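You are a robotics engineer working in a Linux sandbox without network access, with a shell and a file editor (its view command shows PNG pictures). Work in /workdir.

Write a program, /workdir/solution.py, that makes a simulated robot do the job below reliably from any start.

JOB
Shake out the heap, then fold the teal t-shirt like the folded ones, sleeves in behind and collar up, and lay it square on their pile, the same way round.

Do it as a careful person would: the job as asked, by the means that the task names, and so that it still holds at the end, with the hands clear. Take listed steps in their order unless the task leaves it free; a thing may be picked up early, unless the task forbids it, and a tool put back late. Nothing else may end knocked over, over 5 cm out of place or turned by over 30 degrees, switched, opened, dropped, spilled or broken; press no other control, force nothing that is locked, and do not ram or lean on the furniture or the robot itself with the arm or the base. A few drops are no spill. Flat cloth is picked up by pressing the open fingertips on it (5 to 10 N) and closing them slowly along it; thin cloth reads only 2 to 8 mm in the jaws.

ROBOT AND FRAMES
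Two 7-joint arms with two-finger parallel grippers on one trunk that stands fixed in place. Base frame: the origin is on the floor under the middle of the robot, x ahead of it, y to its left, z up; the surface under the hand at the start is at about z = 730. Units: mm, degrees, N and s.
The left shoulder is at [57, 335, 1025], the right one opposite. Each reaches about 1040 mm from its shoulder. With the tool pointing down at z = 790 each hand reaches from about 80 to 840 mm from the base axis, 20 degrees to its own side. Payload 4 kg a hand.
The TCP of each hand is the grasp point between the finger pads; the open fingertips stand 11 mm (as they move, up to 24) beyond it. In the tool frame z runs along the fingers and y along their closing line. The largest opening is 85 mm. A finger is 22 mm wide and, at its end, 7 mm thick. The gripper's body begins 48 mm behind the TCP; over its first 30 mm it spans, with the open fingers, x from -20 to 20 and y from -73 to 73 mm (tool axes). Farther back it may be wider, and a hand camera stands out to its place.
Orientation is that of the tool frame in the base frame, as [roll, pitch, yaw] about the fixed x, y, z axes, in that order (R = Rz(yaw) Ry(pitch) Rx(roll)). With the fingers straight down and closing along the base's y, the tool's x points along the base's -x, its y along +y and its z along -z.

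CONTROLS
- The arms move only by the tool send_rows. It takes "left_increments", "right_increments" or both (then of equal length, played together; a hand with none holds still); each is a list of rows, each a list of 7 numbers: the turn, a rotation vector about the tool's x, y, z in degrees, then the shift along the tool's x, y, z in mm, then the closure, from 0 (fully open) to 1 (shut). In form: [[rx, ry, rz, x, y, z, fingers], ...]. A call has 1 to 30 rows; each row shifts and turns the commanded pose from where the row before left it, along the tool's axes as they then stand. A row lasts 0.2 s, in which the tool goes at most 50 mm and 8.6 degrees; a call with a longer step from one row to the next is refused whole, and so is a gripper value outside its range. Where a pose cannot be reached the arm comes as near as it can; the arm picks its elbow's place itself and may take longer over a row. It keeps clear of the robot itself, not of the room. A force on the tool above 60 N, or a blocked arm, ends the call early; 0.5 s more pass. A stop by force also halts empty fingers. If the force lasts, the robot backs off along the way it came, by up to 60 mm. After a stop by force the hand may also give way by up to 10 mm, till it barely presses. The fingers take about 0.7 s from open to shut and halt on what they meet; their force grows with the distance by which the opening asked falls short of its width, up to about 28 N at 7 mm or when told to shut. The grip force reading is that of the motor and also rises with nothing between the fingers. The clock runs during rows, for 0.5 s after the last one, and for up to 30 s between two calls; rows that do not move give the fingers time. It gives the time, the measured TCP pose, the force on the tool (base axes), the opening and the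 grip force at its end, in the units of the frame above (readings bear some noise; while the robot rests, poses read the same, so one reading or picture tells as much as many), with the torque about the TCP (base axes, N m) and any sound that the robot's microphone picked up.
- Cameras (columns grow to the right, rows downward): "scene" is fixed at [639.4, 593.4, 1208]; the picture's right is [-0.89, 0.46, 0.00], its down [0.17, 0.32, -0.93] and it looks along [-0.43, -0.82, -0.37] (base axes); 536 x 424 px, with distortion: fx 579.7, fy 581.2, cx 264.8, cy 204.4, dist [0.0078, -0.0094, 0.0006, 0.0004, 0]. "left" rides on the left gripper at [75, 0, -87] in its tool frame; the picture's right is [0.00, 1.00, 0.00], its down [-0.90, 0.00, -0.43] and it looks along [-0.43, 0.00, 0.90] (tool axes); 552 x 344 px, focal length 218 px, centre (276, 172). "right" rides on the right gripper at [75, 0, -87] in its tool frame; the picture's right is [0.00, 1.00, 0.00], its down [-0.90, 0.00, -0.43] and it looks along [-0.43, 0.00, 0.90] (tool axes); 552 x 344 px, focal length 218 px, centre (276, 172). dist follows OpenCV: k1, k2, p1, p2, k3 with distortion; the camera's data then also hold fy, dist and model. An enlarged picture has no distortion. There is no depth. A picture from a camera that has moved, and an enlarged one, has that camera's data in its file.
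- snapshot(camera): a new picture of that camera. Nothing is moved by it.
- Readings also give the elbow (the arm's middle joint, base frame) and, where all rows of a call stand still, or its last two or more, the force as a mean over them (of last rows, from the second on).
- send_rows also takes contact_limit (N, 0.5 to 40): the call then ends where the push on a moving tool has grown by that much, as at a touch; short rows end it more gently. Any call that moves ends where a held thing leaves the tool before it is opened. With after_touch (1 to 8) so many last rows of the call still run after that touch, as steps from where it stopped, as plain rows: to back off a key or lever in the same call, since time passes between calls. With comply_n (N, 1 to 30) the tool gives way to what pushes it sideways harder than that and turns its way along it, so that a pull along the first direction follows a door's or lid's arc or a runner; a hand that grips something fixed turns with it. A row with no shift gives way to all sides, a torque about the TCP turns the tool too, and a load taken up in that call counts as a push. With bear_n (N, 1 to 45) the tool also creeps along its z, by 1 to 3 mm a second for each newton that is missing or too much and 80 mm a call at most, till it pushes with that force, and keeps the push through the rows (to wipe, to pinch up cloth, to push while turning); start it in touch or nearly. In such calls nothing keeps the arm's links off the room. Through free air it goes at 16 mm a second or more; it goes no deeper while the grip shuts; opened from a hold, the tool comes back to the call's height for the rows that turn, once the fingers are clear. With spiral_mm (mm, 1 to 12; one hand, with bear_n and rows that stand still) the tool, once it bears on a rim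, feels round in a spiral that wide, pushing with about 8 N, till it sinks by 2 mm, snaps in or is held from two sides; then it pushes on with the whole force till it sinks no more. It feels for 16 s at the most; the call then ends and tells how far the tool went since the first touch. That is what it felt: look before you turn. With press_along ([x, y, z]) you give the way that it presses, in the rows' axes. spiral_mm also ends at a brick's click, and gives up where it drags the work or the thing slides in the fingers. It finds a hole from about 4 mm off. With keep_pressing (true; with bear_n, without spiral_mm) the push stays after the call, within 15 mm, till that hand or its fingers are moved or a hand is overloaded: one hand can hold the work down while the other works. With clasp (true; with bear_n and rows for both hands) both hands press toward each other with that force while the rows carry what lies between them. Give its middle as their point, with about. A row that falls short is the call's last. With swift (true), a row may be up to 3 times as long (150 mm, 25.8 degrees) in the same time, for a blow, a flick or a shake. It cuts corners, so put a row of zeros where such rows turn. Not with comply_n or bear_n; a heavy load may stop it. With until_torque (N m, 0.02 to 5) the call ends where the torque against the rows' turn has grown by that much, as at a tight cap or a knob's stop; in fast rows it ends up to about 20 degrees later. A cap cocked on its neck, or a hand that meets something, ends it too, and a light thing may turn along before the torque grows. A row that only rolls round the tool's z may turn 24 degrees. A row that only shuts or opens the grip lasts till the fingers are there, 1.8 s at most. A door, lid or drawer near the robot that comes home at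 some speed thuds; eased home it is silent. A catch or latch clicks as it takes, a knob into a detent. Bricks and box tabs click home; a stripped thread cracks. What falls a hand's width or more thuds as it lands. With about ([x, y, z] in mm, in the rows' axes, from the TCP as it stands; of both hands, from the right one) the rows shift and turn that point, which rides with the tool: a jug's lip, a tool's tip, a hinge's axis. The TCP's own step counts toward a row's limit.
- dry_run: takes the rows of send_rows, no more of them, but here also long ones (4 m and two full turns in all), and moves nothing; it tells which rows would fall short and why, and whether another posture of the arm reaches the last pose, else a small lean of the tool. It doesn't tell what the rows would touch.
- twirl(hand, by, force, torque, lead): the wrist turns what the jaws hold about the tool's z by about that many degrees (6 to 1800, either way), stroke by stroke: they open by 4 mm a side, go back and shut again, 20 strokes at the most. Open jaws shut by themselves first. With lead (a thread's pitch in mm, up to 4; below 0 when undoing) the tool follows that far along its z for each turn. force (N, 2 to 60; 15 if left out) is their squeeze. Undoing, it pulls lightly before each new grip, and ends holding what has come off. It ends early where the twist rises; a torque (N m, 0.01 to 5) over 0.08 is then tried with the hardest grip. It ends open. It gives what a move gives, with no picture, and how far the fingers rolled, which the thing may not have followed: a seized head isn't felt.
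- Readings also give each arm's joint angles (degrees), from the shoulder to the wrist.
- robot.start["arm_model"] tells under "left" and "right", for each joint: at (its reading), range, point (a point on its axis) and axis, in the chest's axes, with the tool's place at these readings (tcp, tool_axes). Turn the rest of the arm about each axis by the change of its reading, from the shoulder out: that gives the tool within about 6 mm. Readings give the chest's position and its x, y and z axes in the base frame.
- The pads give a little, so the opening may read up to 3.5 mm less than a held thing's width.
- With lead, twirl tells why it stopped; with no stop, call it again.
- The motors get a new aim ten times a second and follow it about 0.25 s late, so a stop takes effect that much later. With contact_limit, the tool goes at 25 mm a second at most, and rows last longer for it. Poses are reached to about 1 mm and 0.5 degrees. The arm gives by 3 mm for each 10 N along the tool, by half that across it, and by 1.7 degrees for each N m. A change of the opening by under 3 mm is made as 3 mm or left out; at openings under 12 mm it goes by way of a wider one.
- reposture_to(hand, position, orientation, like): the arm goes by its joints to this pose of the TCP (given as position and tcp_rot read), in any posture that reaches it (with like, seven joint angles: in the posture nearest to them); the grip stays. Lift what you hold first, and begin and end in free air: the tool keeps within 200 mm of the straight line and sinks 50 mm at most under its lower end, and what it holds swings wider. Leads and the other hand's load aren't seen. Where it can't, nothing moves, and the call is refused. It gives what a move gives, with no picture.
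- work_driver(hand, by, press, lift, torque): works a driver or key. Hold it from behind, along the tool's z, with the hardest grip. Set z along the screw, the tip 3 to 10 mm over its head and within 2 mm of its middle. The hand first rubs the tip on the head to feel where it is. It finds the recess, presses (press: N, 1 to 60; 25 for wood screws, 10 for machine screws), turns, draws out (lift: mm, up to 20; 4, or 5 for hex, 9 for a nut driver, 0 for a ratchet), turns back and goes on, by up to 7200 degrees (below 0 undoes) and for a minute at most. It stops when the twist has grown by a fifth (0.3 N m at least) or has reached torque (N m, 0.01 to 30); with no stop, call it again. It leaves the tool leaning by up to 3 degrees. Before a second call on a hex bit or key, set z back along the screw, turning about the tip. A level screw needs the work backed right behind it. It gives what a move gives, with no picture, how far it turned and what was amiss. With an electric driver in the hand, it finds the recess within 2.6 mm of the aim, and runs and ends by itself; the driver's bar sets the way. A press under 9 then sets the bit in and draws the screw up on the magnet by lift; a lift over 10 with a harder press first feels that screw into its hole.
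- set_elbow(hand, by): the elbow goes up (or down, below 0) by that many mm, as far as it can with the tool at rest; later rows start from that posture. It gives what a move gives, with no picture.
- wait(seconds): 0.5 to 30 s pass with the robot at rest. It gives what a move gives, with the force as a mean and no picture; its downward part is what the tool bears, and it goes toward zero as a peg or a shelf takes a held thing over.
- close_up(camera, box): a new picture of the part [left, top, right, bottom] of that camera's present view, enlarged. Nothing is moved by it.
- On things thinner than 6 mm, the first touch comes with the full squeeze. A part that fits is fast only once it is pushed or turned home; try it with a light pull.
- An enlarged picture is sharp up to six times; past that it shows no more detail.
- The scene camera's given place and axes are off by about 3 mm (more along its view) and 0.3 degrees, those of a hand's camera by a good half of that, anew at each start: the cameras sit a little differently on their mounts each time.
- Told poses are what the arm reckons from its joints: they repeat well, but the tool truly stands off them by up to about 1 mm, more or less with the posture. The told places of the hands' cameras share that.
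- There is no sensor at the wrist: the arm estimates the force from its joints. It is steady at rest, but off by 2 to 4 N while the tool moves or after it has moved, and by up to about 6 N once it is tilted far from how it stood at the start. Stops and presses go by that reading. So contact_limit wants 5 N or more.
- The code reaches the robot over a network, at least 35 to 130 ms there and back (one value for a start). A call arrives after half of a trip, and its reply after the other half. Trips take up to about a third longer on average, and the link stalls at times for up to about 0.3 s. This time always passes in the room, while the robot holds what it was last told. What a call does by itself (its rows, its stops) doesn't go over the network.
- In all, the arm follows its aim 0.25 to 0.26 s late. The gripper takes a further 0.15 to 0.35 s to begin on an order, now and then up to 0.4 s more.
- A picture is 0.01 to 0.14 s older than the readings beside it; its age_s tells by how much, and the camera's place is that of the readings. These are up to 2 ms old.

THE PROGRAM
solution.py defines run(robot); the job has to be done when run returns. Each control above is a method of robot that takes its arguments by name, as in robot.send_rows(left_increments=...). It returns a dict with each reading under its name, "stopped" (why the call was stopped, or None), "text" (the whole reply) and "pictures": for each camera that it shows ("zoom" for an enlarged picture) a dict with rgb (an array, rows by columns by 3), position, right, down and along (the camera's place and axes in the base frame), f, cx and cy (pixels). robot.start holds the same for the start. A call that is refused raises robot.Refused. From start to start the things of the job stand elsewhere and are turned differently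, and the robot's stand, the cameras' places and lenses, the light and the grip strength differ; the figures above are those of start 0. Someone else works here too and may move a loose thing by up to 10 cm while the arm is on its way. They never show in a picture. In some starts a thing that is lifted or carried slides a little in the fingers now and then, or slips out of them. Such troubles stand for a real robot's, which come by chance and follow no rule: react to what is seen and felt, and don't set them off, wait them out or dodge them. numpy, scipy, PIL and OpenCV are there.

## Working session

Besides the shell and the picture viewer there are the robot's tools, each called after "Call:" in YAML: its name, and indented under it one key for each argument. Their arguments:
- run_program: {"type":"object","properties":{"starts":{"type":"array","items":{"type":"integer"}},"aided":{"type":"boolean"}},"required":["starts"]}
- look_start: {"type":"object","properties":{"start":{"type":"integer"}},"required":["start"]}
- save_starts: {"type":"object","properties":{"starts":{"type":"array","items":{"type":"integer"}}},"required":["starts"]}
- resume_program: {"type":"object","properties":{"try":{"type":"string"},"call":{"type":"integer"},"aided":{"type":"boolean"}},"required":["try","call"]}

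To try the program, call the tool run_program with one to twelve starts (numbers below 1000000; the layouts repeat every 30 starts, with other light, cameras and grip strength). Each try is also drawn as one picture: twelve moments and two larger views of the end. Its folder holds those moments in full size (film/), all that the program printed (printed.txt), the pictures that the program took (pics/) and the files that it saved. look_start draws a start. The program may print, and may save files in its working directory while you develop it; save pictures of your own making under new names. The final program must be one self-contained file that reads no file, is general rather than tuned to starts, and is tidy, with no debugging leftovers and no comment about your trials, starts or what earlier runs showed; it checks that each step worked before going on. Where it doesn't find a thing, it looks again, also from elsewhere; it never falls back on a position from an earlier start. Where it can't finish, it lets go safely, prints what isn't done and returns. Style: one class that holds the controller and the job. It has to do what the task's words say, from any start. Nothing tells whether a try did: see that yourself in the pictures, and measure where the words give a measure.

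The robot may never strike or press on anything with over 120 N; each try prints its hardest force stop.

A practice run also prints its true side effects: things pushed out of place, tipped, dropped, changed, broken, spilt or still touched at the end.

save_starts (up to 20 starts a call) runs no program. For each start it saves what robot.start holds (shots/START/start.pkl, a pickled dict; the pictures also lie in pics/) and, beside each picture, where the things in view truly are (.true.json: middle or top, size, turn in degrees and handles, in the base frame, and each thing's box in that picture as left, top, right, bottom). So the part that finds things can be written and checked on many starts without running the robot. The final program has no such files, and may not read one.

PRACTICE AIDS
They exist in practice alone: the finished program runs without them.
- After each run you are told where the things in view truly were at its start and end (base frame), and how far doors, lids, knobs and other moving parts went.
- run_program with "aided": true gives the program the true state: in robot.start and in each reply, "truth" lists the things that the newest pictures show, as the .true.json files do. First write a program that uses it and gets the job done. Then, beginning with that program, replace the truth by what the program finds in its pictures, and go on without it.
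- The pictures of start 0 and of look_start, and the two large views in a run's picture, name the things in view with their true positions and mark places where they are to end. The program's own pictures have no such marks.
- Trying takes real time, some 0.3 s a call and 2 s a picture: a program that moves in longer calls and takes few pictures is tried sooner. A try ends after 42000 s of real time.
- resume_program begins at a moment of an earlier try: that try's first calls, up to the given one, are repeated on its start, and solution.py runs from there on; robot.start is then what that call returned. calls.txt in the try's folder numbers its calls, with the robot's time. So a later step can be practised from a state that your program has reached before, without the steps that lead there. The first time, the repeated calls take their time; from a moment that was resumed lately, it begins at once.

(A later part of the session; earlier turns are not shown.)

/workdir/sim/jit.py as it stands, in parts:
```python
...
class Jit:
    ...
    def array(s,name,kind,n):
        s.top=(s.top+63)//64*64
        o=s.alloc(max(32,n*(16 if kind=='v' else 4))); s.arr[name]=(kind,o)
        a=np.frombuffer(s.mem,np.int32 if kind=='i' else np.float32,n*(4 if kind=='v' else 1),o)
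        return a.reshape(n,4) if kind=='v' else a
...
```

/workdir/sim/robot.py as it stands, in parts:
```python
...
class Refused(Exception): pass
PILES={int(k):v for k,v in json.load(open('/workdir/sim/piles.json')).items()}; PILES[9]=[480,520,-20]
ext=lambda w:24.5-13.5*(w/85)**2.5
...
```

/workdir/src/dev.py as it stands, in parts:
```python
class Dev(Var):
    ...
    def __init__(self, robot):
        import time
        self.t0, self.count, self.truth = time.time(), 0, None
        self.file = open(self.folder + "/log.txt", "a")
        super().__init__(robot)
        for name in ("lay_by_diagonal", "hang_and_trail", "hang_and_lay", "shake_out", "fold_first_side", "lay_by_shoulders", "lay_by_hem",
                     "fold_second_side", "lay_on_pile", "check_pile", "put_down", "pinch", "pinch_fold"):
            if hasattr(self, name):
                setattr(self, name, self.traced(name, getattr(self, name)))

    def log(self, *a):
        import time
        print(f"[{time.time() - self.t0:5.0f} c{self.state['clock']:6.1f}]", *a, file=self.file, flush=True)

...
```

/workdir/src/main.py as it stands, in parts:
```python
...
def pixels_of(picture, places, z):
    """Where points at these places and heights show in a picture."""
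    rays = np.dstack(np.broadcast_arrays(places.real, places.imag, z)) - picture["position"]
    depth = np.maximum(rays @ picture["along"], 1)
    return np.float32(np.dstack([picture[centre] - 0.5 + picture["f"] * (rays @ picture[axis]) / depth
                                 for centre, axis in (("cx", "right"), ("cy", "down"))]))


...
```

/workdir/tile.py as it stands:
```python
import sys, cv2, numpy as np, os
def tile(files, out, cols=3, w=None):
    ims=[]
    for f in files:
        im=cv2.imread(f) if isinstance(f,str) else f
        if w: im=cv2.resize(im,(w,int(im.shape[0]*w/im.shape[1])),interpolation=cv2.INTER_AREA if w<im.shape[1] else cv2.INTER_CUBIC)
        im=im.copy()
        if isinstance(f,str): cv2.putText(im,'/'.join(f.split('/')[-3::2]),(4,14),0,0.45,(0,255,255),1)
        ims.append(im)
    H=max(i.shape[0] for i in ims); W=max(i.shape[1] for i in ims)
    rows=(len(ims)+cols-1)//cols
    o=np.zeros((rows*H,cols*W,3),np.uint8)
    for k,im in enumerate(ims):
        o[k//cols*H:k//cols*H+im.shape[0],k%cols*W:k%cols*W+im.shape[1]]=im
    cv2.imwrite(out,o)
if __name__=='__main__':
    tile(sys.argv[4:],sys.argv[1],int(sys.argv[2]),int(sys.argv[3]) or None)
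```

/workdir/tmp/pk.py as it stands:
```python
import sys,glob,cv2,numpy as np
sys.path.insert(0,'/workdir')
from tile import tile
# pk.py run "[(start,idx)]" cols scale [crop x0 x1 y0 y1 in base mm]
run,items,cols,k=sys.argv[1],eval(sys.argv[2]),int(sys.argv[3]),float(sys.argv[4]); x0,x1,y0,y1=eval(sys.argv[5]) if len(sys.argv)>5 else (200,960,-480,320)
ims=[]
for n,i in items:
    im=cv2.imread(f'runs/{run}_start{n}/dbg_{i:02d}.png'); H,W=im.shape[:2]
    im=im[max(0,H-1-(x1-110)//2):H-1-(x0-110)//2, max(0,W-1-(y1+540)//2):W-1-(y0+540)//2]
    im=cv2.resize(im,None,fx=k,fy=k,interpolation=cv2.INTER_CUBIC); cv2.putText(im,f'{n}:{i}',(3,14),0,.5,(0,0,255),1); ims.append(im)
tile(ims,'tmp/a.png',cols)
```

View /workdir/tmp/a.png

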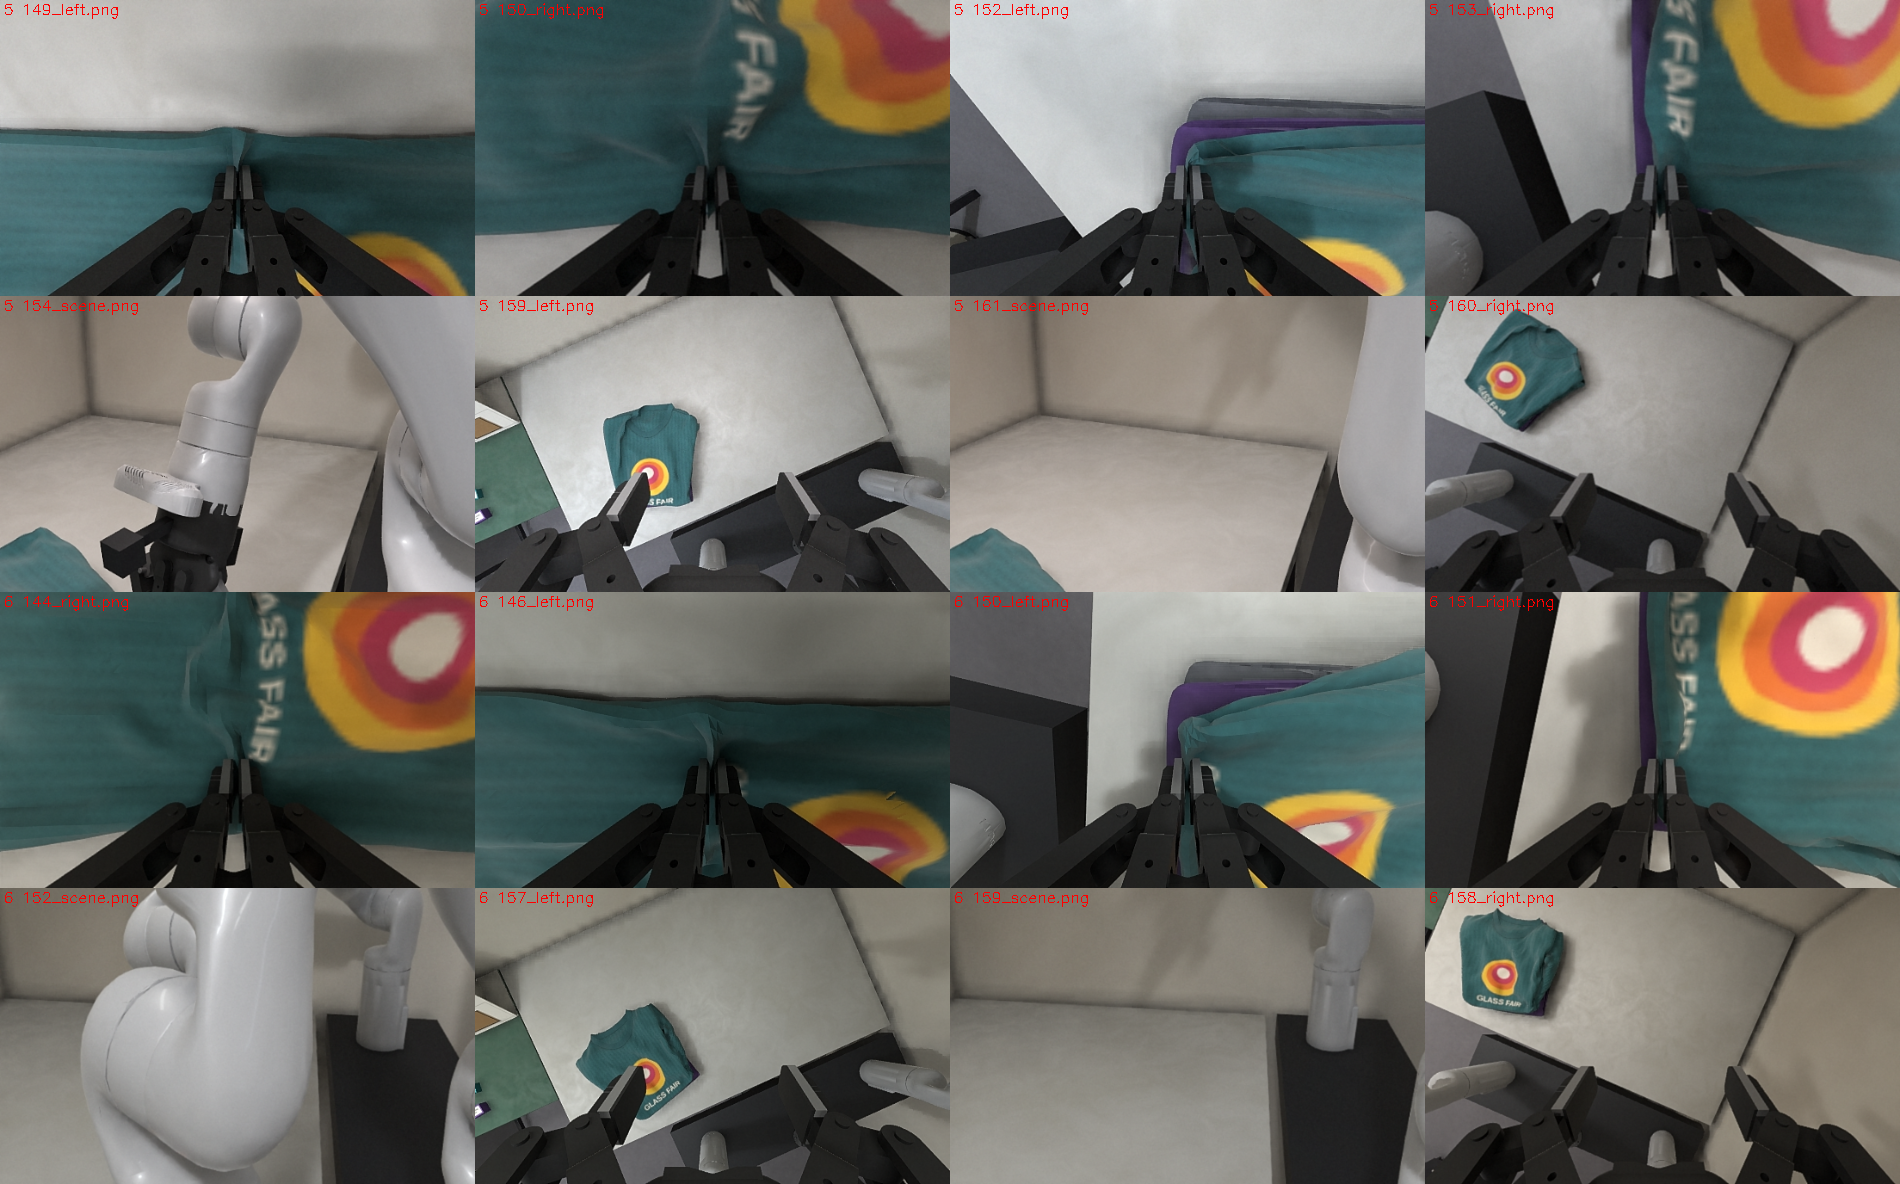

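View /workdir/runs/011_start11/film.png

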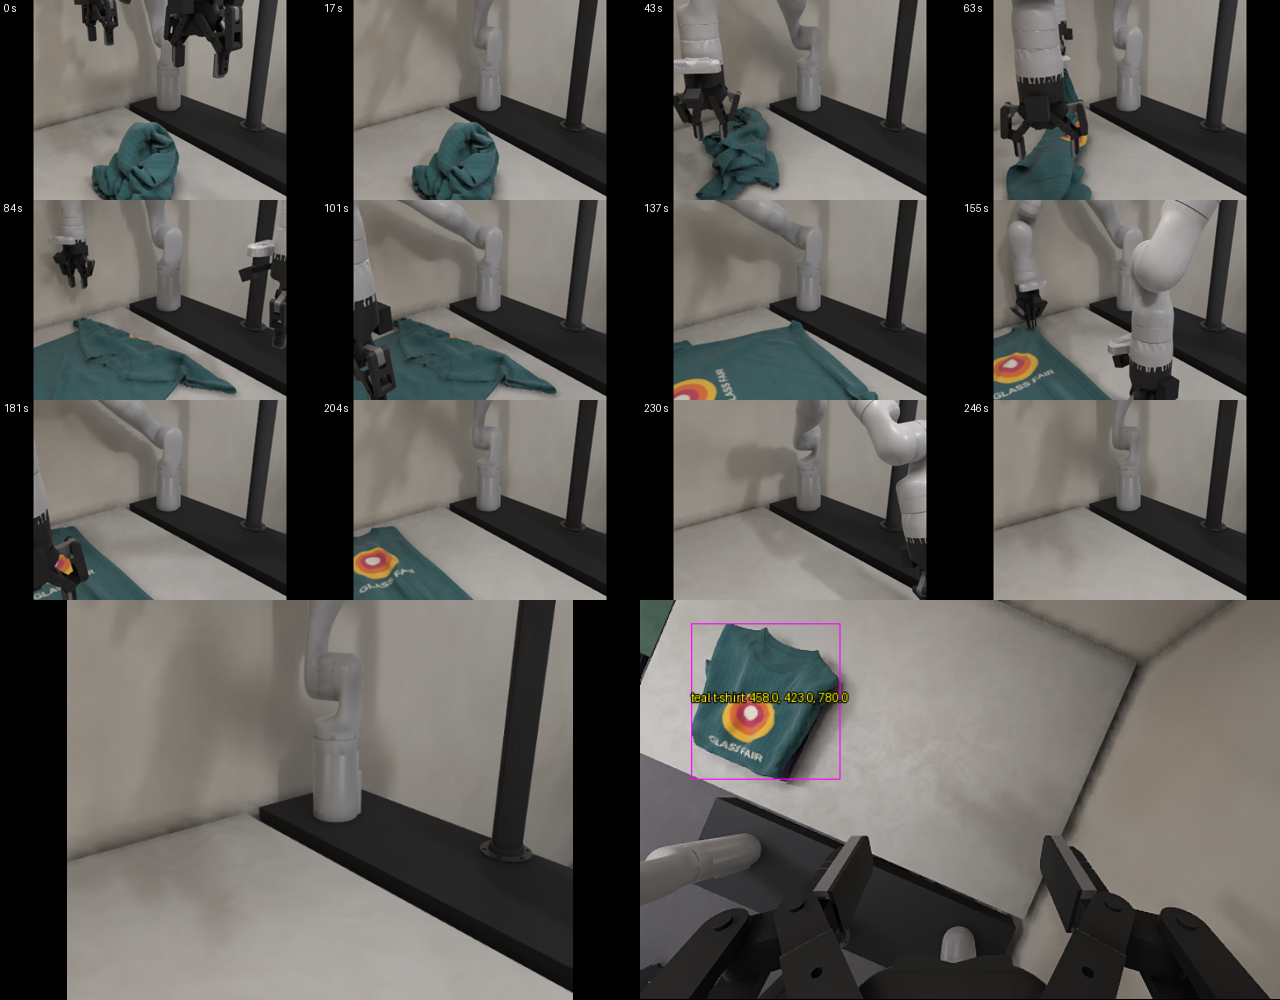

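```bash
cd /workdir; cat > tmp/fin.py <<'EOF'
import sys,glob,cv2,json,re,numpy as np
sys.path.insert(0,'/workdir')
from tile import tile
piles={int(k):v for k,v in json.load(open('/workdir/sim/piles.json')).items()}
def load(f):
    p=json.load(open(f[:-4]+'.json')); p={k:(np.array(v) if isinstance(v,list) else v) for k,v in p.items()}; p['rgb']=cv2.imread(f); return p
def warp(p,c,ang,z,size=470,k=1.0):
    u,v=np.meshgrid((np.arange(size)-size/2)/k,(np.arange(size)-size/2)/k); g=c+np.exp(1j*np.radians(ang))*(-v-1j*u)
    rays=np.dstack([g.real,g.imag,np.full(g.shape,z)])-p['position']; d=rays@p['along']
    px=np.float32(np.dstack([p[a]-.5+p['f']*(rays@p[b])/d for a,b in(('cx','right'),('cy','down'))]))
    im=cv2.remap(p['rgb'],px,None,cv2.INTER_CUBIC); return np.clip(im*(215/np.percentile(p['rgb'],85)),0,255).astype('u1')
if __name__=='__main__':
    run,ids=sys.argv[1],eval(sys.argv[2]); ims=[]
    for n in ids:
        d=f'runs/{run}_start{n}'; x,y,a=re.search(r'pile middle \((\d+)\+(\d+)j\) (\S+)',open(d+'/log.txt').read()).groups(); c=complex(int(x),int(y)); a=float(a)
        for cam in('left','right'):
            f=sorted(glob.glob(d+f'/pics/*_{cam}.png'))[-1]; im=warp(load(f),c,a,785)
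            cv2.rectangle(im,(235-139,235-178),(235+139,235+178),(0,0,255),1); cv2.putText(im,f'{n} {cam}',(3,14),0,.5,(0,0,255),1); ims.append(im)
    tile(ims,'tmp/a.png',4)
EOF
head -c 600 runs/011_start11/pics/129_left.json; echo; python3 tmp/fin.py 011 "[5,6,7,11]"; for n in 5 6 7 11; do grep truth runs/011_start$n/log.txt | tail -1 | cut -c20-400;  sed -n '/>> lay_on_pile/,$p' runs/011_start$n/log.txt | grep "sent" | cut -c1-250 | sed -n '2,5p'; done
```

```text
{"position": [440.7, 428.1, 1451.0], "right": [0.2389, -0.971, -0.0003], "down": [-0.971, -0.2389, 0.0061], "along": [-0.006, -0.0011, -1.0], "f": 217.5, "cx": 276.0, "cy": 172.0, "age_s": 0.136}
truth {'centre': [474.0, 374.0, 783.0], 'corners': [[274.0, 322.0, 778.0], [545.0, 185.0, 787.0], [664.0, 464.0, 799.0], [366.0, 564.0, 774.0]], 'top_z': 814.0, 'own_corners': [[640.0, 402.0, 772.0], [528.0, 212.0, 771.0], [563.0, 353.0, 784.0], [566.0, 352.0, 789.0]], 'lies_open': 0.3, 'neck': [647.0, 301.0, 773.0]}
[ 8379 c 270.5] sent 10 bear_n | l 673,-83,757 e4,0,-6 F1,2,8 w5.1 g4 q37,74,7,30,-2,71,-37 el1,-5,6 | r 472,-91,760 e3,1,-2 F0,0,8 w6.8 g7 q50,41,18,120,12,2,-48 el-28,46,-6
[ 8472 c 272.2] sent 5 bear_n | l 672,-83,757 e-1,-1,-0 F-1,1,8 w2.5 g26 q37,75,7,29,-2,72,-37 el-2,-6,9 | r 472,-90,760 e-1,1,-0 F-1,1,9 w5.1 g19 q51,42,18,119,12,4,-48 el-32,48,-5
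[ 8825 c 279.3] sent 30 | l 350,538,801 e-3,-0,-7 F1,-2,1 w2.5 g26 q-27,30,12,122,-12,29,-24 el21,-20,-5 | r 291,338,806 e2,-1,-0 F3,-2,5 w5.1 g19 q63,55,-16,72,22,35,-13 el53,-15,-1
[ 8984 c 282.2] sent 9 | l 324,548,944 e-0,1,-0 F0,-0,-1 w40.5 g0 q-27,12,15,114,-4,54,-28 el10,-14,-1 | r 262,353,940 e-1,-0,-4 F-1,-0,-0 w40.5 g0 q71,61,-9,27,8,86,-3 el20,-2,2
truth {'centre': [456.0, 446.0, 781.0], 'corners': [[264.0, 510.0, 791.0], [338.0, 282.0, 780.0], [636.0, 323.0, 757.0], [538.0, 657.0, 773.0]], 'top_z': 811.0, 'own_corners': [[545.0, 588.0, 774.0], [619.0, 347.0, 786.0], [566.0, 453.0, 778.0], [564.0, 486.0, 775.0]], 'lies_open': 0.3, 'neck': [611.0, 482.0, 771.0]}
[ 8329 c 297.2] sent 10 bear_n | l 646,-84,758 e3,-2,-4 F-1,1,8 w4.8 g7 q37,73,5,31,-4,74,-35 el-1,-5,11 | r 487,-85,760 e4,1,-2 F1,-2,8 w3.7 g15 q50,42,17,116,13,6,-50 el-27,45,-6
[ 8435 c 299.1] sent 5 bear_n | l 646,-84,758 e-0,-0,-0 F-2,0,8 w3.1 g43 q36,74,5,29,-4,76,-35 el0,-3,10 | r 487,-85,760 e0,0,0 F1,-2,8 w3.7 g14 q50,42,17,116,13,6,-50 el-30,45,-4
[ 8908 c 307.7] sent 33 | l 280,479,808 e0,0,0 F1,-0,0 w3.1 g42 q-22,23,16,138,-17,21,-52 el18,-26,-2 | r 322,318,808 e0,1,1 F4,-0,-1 w3.7 g14 q48,60,-31,66,18,44,32 el84,-39,-19
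[ 9041 c 311.3] sent 9 | l 251,470,944 e0,-1,0 F-2,-0,-1 w40.1 g0 q-12,-3,24,130,1,52,-70 el-4,5,-1 | r 290,315,942 e-1,-1,-2 F1,1,0 w40.8 g0 q67,60,-16,29,14,90,30 el28,-10,7
truth {'centre': [460.0, 455.0, 783.0], 'corners': [[274.0, 373.0, 782.0], [537.0, 238.0, 736.0], [647.0, 581.0, 778.0], [328.0, 629.0, 795.0]], 'top_z': 816.0, 'own_corners': [[621.0, 510.0, 777.0], [537.0, 245.0, 747.0], [548.0, 459.0, 777.0], [522.0, 422.0, 790.0]], 'lies_open': 0.32, 'neck': [641.0, 433.0, 771.0]}
[ 7983 c 262.3] sent 10 bear_n | l 665,-86,756 e3,-1,-6 F2,1,8 w5.1 g10 q37,74,7,31,-4,71,-36 el-1,-6,9 | r 468,-86,760 e5,2,-2 F-0,2,8 w3.2 g16 q53,42,19,120,14,3,-52 el-33,50,-7
[ 8450 c 271.6] sent 31 | l 327,593,808 e-1,0,0 F1,2,1 w4.5 g8 q-36,31,13,119,-13,32,-20 el20,-21,-2 | r 280,391,806 e-1,1,-0 F0,2,-1 w2.9 g13 q65,61,-18,57,19,43,-6 el50,-12,-2
[ 8572 c 274.8] sent 8 | l 298,599,943 e-0,-0,-1 F0,2,-1 w40.3 g0 q-34,14,18,112,-5,55,-23 el17,-17,-1 | r 253,400,943 e-0,0,-0 F1,2,-2 w39.7 g0 q72,61,-12,28,11,77,-1 el23,-5,5
[ 8593 c 284.0] sent 2 | l 410,180,1340 e-1,1,-0 F2,-0,1 w85.1 g0 q14,-1,-8,57,-0,99,1 el1,-0,-1 | r 411,-179,1339 e0,0,-1 F0,2,-1 w84.8 g0 q27,-1,4,58,-0,99,0 el2,-2,-1
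truth {'centre': [458.0, 423.0, 780.0], 'corners': [[294.0, 532.0, 787.0], [292.0, 296.0, 781.0], [604.0, 263.0, 770.0], [600.0, 610.0, 737.0]], 'top_z': 813.0, 'own_corners': [[600.0, 610.0, 737.0], [551.0, 290.0, 790.0], [546.0, 456.0, 781.0], [564.0, 403.0, 784.0]], 'lies_open': 0.31, 'neck': [628.0, 419.0, 771.0]}
[ 6816 c 219.8] sent 10 bear_n | l 654,-68,758 e3,-1,-5 F2,1,7 w6.4 g4 q35,73,5,31,-5,74,-34 el0,-5,8 | r 490,-70,761 e4,1,-1 F-1,-1,9 w8.4 g10 q50,43,16,114,12,8,-51 el-27,42,-5
[ 6998 c 222.0] sent 5 bear_n | l 654,-69,758 e-0,-1,-1 F-0,-1,8 w3.2 g23 q35,74,5,29,-5,76,-34 el1,-3,8 | r 490,-71,760 e-1,-1,-0 F-2,-1,9 w6.4 g18 q50,43,17,114,12,7,-50 el-30,42,-3
[ 7529 c 230.2] sent 31 | l 298,504,808 e2,0,1 F2,-2,0 w2.4 g22 q-25,25,15,133,-16,24,-39 el19,-25,-2 | r 302,333,809 e2,1,3 F2,1,4 w5.6 g17 q56,56,-22,69,14,38,16 el65,-24,-7
[ 7731 c 234.0] sent 9 | l 265,503,944 e-1,0,-0 F0,-2,-2 w40.4 g0 q-19,2,22,126,-1,53,-49 el4,-5,-1 | r 269,338,940 e-1,0,-4 F-3,-2,1 w39.6 g0 q70,60,-10,29,9,87,16 el21,-7,8
```

View /workdir/tmp/a.png

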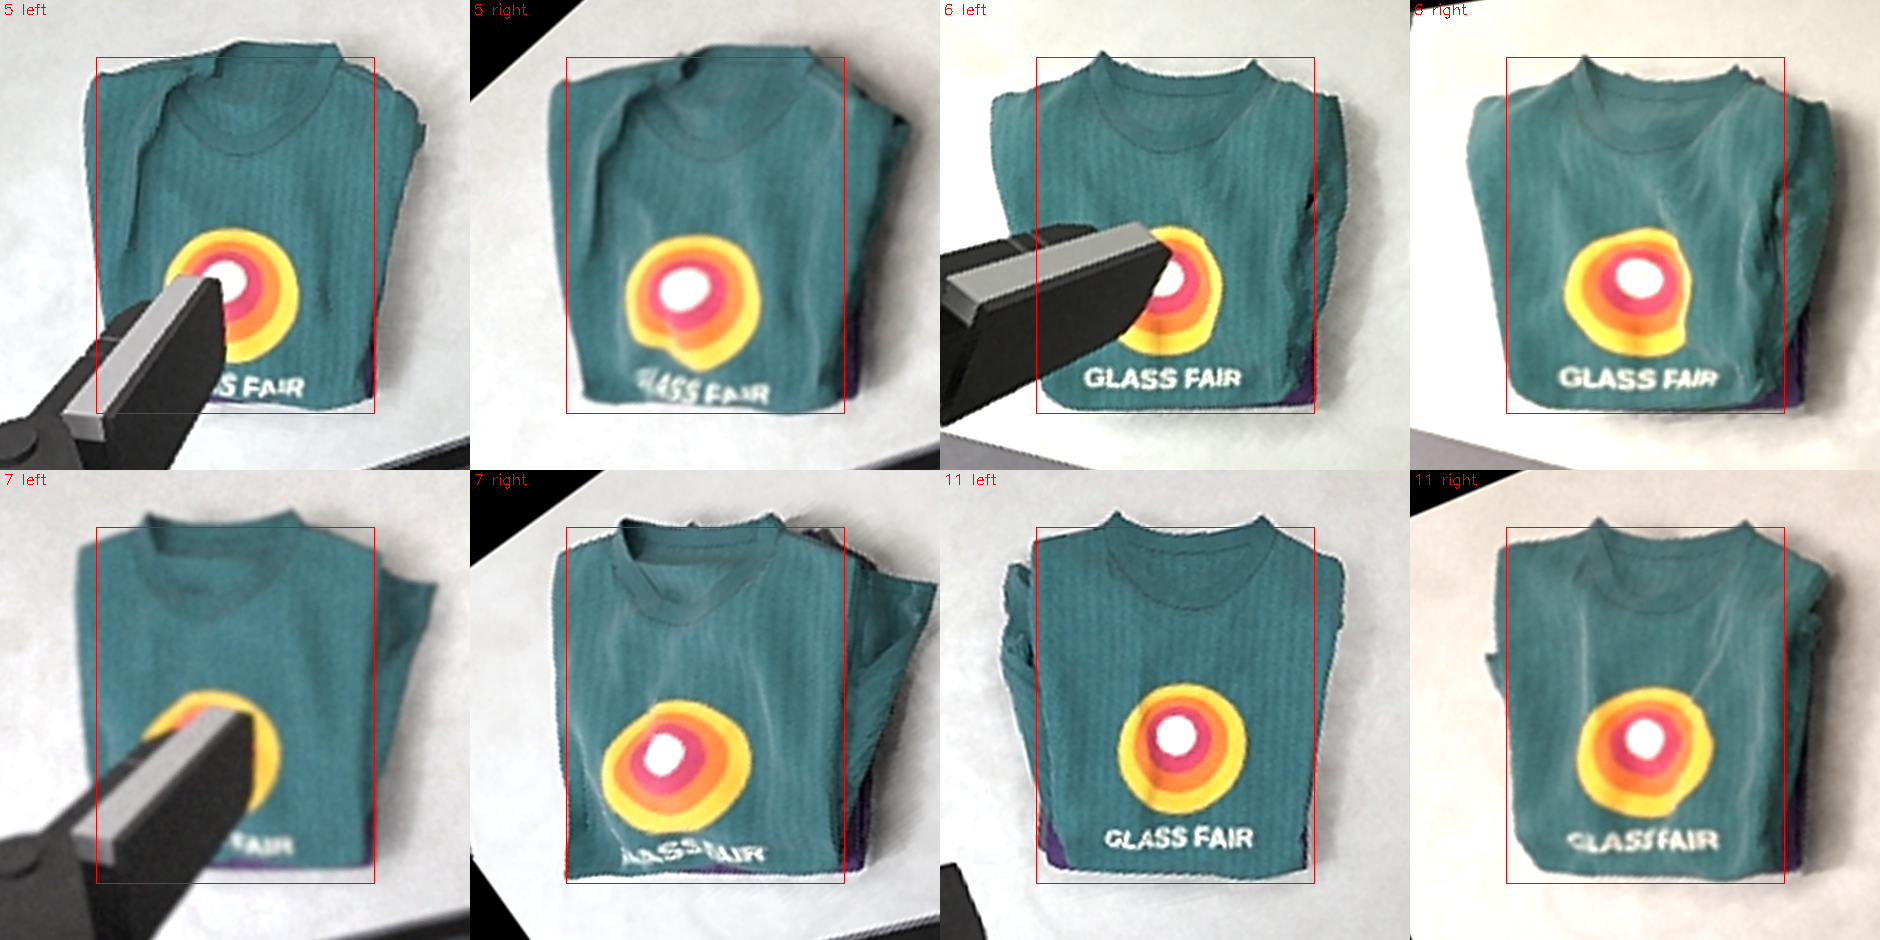

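```bash
cd /workdir; python3 tmp/pk.py 011 "[(0,6),(3,6),(5,6),(6,6),(8,6),(9,6),(10,7),(7,6)]" 4 1.15 "(190,1000,-500,320)"; for n in 0 3 5 6 8 9; do echo == $n; grep "truth" runs/011_start$n/log.txt | sed -n '5,9p' | sed "s/.*'top_z'/top/; s/\.0//g" ; done; sed -n 1,75p sim/cloth.py | cut -c1-200
```

```text
== 0
top: 764, 'own_corners': [[804, 223, 732], [484, 201, 731], [640, -337, 735], [929, -317, 736]], 'lies_open': 0.74, 'neck': [573, -444, 732]}
top: 771, 'own_corners': [[260, 252, 732], [560, 168, 732], [649, -380, 732], [560, -77, 738]], 'lies_open': 0.55, 'neck': [400, -406, 738]}
== 3
top: 774, 'own_corners': [[803, 182, 732], [497, 206, 732], [589, -312, 739], [931, -310, 734]], 'lies_open': 0.74, 'neck': [569, -429, 732]}
top: 770, 'own_corners': [[330, 194, 749], [529, 161, 733], [649, -226, 736], [545, -123, 738]], 'lies_open': 0.49, 'neck': [420, -412, 756]}
== 5
top: 761, 'own_corners': [[788, 236, 732], [468, 185, 732], [607, -310, 733], [931, -304, 734]], 'lies_open': 0.75, 'neck': [571, -432, 732]}
top: 780, 'own_corners': [[611, 212, 732], [473, 186, 732], [617, -308, 731], [557, -317, 747]], 'lies_open': 0.51, 'neck': [574, -439, 732]}
top: 814, 'own_corners': [[640, 402, 772], [528, 212, 771], [563, 353, 784], [566, 352, 789]], 'lies_open': 0.3, 'neck': [647, 301, 773]}
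== 6
top: 759, 'own_corners': [[323, 206, 732], [229, -230, 731], [662, -354, 731], [816, 59, 731]], 'lies_open': 0.9, 'neck': [879, -195, 732]}
top: 766, 'own_corners': [[806, 220, 732], [450, 220, 732], [576, -293, 731], [924, -299, 738]], 'lies_open': 0.74, 'neck': [570, -421, 732]}
top: 762, 'own_corners': [[609, 201, 740], [467, 223, 732], [580, -293, 732], [511, -316, 735]], 'lies_open': 0.5, 'neck': [574, -427, 732]}
top: 811, 'own_corners': [[545, 588, 774], [619, 347, 786], [566, 453, 778], [564, 486, 775]], 'lies_open': 0.3, 'neck': [611, 482, 771]}
== 8
top: 763, 'own_corners': [[792, 229, 739], [527, 212, 735], [598, -344, 731], [924, -304, 741]], 'lies_open': 0.7, 'neck': [574, -428, 732]}
top: 782, 'own_corners': [[344, 202, 751], [555, 178, 733], [648, -220, 736], [541, -150, 753]], 'lies_open': 0.51, 'neck': [408, -423, 741]}
top: 774, 'own_corners': [[285, 45, 737], [316, -152, 745], [746, -316, 744], [702, 9, 731]], 'lies_open': 0.61, 'neck': [846, -211, 732]}
== 9
top: 764, 'own_corners': [[804, 242, 732], [523, 220, 732], [620, -322, 740], [924, -308, 737]], 'lies_open': 0.71, 'neck': [563, -425, 732]}
top: 761, 'own_corners': [[543, 221, 745], [393, 299, 742], [576, -122, 731], [614, -276, 731]], 'lies_open': 0.51, 'neck': [421, -405, 738]}
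top: 769, 'own_corners': [[557, -13, 749], [356, -302, 735], [659, 4, 739], [319, 375, 735]], 'lies_open': 0.5, 'neck': [495, 305, 732]}
import numpy as np, cv2
from scipy.spatial import Delaunay
from jit import Jit
# flat pattern: u sideways, v toward the collar, origin on the axis at armpit height
HALF=[(0,-360),(230,-360),(230,0),(279,-7),(345,116),(174,222),(136,250),(84,268),(70,282),(40,264),(0,258)]
def outline(half=HALF):
    h=np.array(half,float); return np.vstack([h,h[-2:0:-1]*[-1,1]])
def mesh(d=20,half=HALF):
    o=outline(half); pts=[]
    for a,b in zip(o,np.roll(o,-1,0)):
        n=max(1,round(np.linalg.norm(b-a)/d)); pts+=[a+(b-a)*k/n for k in range(n)]
    nb=len(pts); c=o.astype('f4'); rs=np.random.RandomState(1)
    for r,v in enumerate(np.arange(-400,320,d*.866)):
        for u in np.arange(-400+r%2*d/2,400,d):
            if cv2.pointPolygonTest(c,(u,v),True)>d*.55: pts.append(np.array([u,v])+rs.randn(2)*1.5)
    P=np.array(pts)
    for it in range(3):
        T=Delaunay(P).simplices; T=T[[cv2.pointPolygonTest(c,tuple(P[t].mean(0)),True)>1 for t in T]]
        if it<2:
            S=np.zeros_like(P); N=np.zeros(len(P))
            for i in range(3):
                for k in (1,2): np.add.at(S,T[:,i],P[T[:,(i+k)%3]]); np.add.at(N,T[:,i],1)
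            P[nb:]+=0.4*((S/N[:,None])[nb:]-P[nb:])
    a,b=P[T[:,1]]-P[T[:,0]],P[T[:,2]]-P[T[:,0]]; f=a[:,0]*b[:,1]-a[:,1]*b[:,0]<0; T[f]=T[f][:,::-1]
    return P,T,nb
def spread(items,n):
    rs=np.random.RandomState(0); left=list(rs.permutation(len(items))); out=[]
    while left:
        used=np.zeros(n,bool); rest=[]
        for k in left:
            if used[items[k]].any(): rest.append(k)
            else: used[items[k]]=True; out.append(k)
        left=rest
    return np.array(out)
SOLVE='''
        k=c<<2
        a=CI[k]; b=CI[k+1]; e=CI[k+2]; f=CI[k+3]; w=CW[c]; n=CN[c]
        r=P[a]*X(w)+P[b]*Y(w)+P[e]*Z(w)+P[f]*W(w)
        pen=W(n)-dot(r,n)
        if pen>0:
            n=n*vec(1,1,1,0)
            t=r-(Q[a]*X(w)+Q[b]*Y(w)+Q[e]*Z(w)+Q[f]*W(w))
            vn=dot(t,n); t=t-n*vn
            pen=min(pen,max(min(pen*0.06,0.12)-vn,0.0))
            d=n*pen-t*min(0.8,G[3]*pen/sqrt(dot(t,t)+1e-14))
            w=CM[c]
            P[a]+=d*X(w); P[b]+=d*Y(w); P[e]+=d*Z(w); P[f]+=d*W(w)
'''
ADD='''
            k=nc<<2
            CI[k]=a; CI[k+1]=b; CI[k+2]=e; CI[k+3]=f; CW[nc]=w; CN[nc]=vec(X(n),Y(n),Z(n),h)
            m=w*vec(IM[a],IM[b],IM[e],IM[f]); q=m*w
            CM[nc]=m/(X(q)+Y(q)+Z(q)+W(q)+0.05)
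            if nc<39000: nc+=1
'''
def grid(n,C):
    return f'''
    for i in range(4097): GS[i]=0
    for i in range({n}):
        p={C}[i]*CELL
        c=(int(X(p))+int(Y(p))*37+int(Z(p))*701)&4095
        GC[i]=c; GS[c]+=1
    for i in range(4096): GS[i+1]+=GS[i]
    for i in range({n}):
        c=GC[i]; GS[c]-=1; GL[GS[c]]=i; GP[GS[c]]={C}[i]
'''
SRC='''
def broad():
    for i in range(NT): TC[i]=(P[TA[i]]+P[TB[i]]+P[TD[i]])*0.333333
    for i in range(NE): EC[i]=(P[EA[i]]+P[EB[i]])*0.5
    for i in range(NV): PB[i]=P[i]
'''+grid('NT','TC')+'''
    n=0
    for i in range(NV):
        x=P[i]; p=x*CELL; c0=int(X(p))+int(Y(p))*37+int(Z(p))*701
```

View /workdir/tmp/a.png

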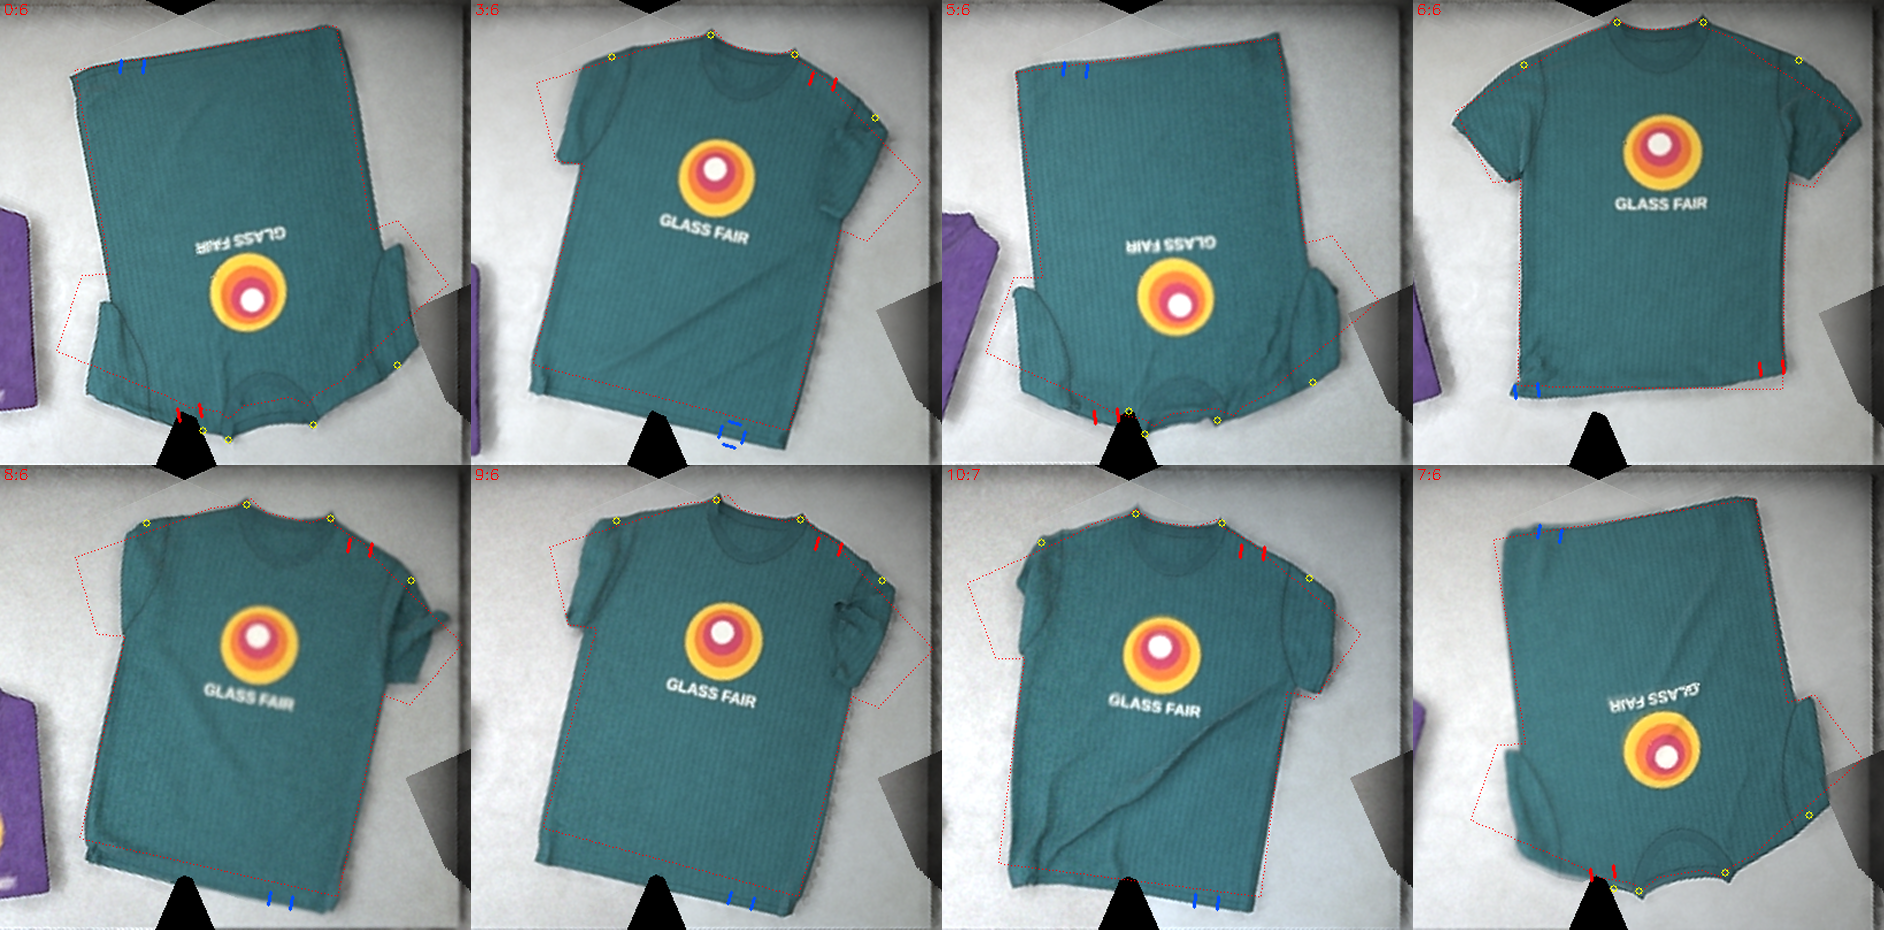

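```bash
cd /workdir; sed -n 150,262p sim/cloth.py | grep -n "class Cloth" -A45 | cut -c1-210 | head -70
```

```text
60:class Cloth:
61-    DT=0.00075; Z0=np.array([500,0,730.])
62-    def __init__(s,bend=9.,mu=0.7,mu_table=0.6,mu_pile=0.7,k=900.,half=HALF):
63-        s.uv,s.T,s.nb=mesh(20,half); uv,T=s.uv,s.T; nv=len(uv); ed={}
64-        for t in T:
65-            for i in range(3): ed.setdefault(tuple(sorted((t[i],t[(i+1)%3]))),[]).append(t[(i+2)%3])
66-        E=np.array(list(ed)); s.E=E=E[spread(E,nv)]
67-        B=np.array([[*e,*o] for e,o in ed.items() if len(o)==2]); s.B=B=B[spread(B,nv)]
68-        cr=lambda a,b:np.abs(a[:,0]*b[:,1]-a[:,1]*b[:,0]); cot=lambda a,b:(a*b).sum(1)/cr(a,b)
69-        x0,x1,x2,x3=uv[B.T]; e=x1-x0
70-        c1,c2,c3,c4=cot(e,x2-x0),cot(e,x3-x0),cot(-e,x2-x1),cot(-e,x3-x1); A=(cr(e,x2-x0)+cr(e,x3-x0))/2
71-        K=np.stack([c3+c4,c1+c2,-c1-c3,-c2-c4],1)/np.sqrt(A)[:,None]
72-        area=cr(uv[T[:,1]]-uv[T[:,0]],uv[T[:,2]]-uv[T[:,0]]).sum()/2; s.area=area
73-        z=(uv[:,0]*.8+uv[:,1]*.6)**2/2; K*=np.sqrt(area/((K*z[B]).sum(1)**2).sum())
74-        s.m=0.15/nv; s.K=K; s.kb=0.15*9810/area*bend**3*s.DT**2/s.m; s.k=k; s.ae=s.m/(k*s.DT**2)
75-        s.L=np.linalg.norm(uv[E[:,0]]-uv[E[:,1]],axis=1)
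76-        s.j=j=Jit(128<<20); j.consts=dict(NV=nv,NT=len(T),NE=len(E),NB=len(B),H=4.0,HE=2.6,CELL=1/25.,RT2=21.**2,RE2=25.**2,RD2=8.5**2)
77-        def arr(names,kind,n):
78-            for m in names.split(): setattr(s,m,j.array(m,kind,n))
79-        arr('P Q D P0 PB NR PD','v',nv); arr('IM','f',nv); arr('PI','i',nv); arr('TC TC0','v',len(T)); arr('TA TB TD','i',len(T))
80-        arr('EC EC0 EW GP','v',len(E)); arr('EA EB GC GL','i',len(E)); arr('BI','i',4*len(B)); arr('BW BM','v',len(B)); arr('GS','i',4100); arr('OFF N','i',32)
81-        arr('VA VB','i',60000); arr('VS G','f',60000); arr('UA UB CI','i',160000); arr('MV','i',nv*len(T)); arr('ME','i',len(E)**2); s.N[9]=5; arr('CW CN CM','v',40000); arr('GV CA CB','v',16); arr('CR','f',
82-        arr('RV','v',9000); arr('RA RB RC','i',12000); arr('ZB','f',800000); arr('ID','i',800000); arr('BY','v',800000)
83-        s.P0[:,:2]=uv; s.TA[:],s.TB[:],s.TD[:]=T.T; s.EA[:],s.EB[:]=E.T; s.BI[:]=B.ravel(); s.BW[:]=K
84-        s.TC0[:]=s.P0[T].mean(1); s.EC0[:]=s.P0[E].mean(1)
85-        off=sorted(a+37*b+701*c for a in(-1,0,1) for b in(-1,0,1) for c in(-1,0,1)); s.OFF[:27]=off[13:]+off[:13]
86-        dt=s.DT; s.G[:8]=[1-0.8*dt,2.5*dt,1.5e-3,mu,0.012,mu_table,mu_pile,0.25]; s.GV[0]=[0,0,-9810*dt*dt,0]; s.GV[5]=[-1e4,-497,-1e4,0]
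87-        s.f=j.compile(SRC); s.pin([]); s.set_pile([5000,0],0); s.count=0
88-    def set_pile(s,c,yaw):
89-        a=np.radians(yaw); s.GV[1]=[c[0]-500,c[1],0,0]; s.GV[2]=[np.cos(a),np.sin(a),0,0]; s.GV[3]=[-np.sin(a),np.cos(a),0,0]; s.GV[4]=[175-13,138-13,23,0]
90-    @property
91-    def x(s): return s.P[:,:3]+s.Z0
92-    def set(s,x): s.P[:,:3]=x-s.Z0; s.D[:]=0; s.f['broad']()
93-    def pin(s,idx):
94-        s.IM[:]=1; s.IM[idx]=0; s.N[4]=len(idx); s.PI[:len(idx)]=idx; s.PD[:]=0; s.idx=np.array(idx,int)
95-        w=s.IM[s.E]; s.EW[:,0]=s.L; s.EW[:,1:3]=w/(w.sum(1)+s.ae)[:,None]
96-        m=s.K*s.IM[s.B]; s.BM[:]=m/((m*s.K).sum(1)+1/s.kb)[:,None]
97-    def advance(s,steps,target=None):
98-        f=s.f
99-        if target is not None: s.PD[:len(s.idx),:3]=(target-s.Z0-s.P[s.idx,:3])/steps
100-        s.N[3]=3; f['normals']()
101-        for _ in range(steps//3):
102-            if s.GV[6].max()>3.5: f['broad'](); s.count+=1
103-            f['narrow'](); f['step']()
104-        return s.GV[7].max()/s.DT
105-    def force(s,idx):
```

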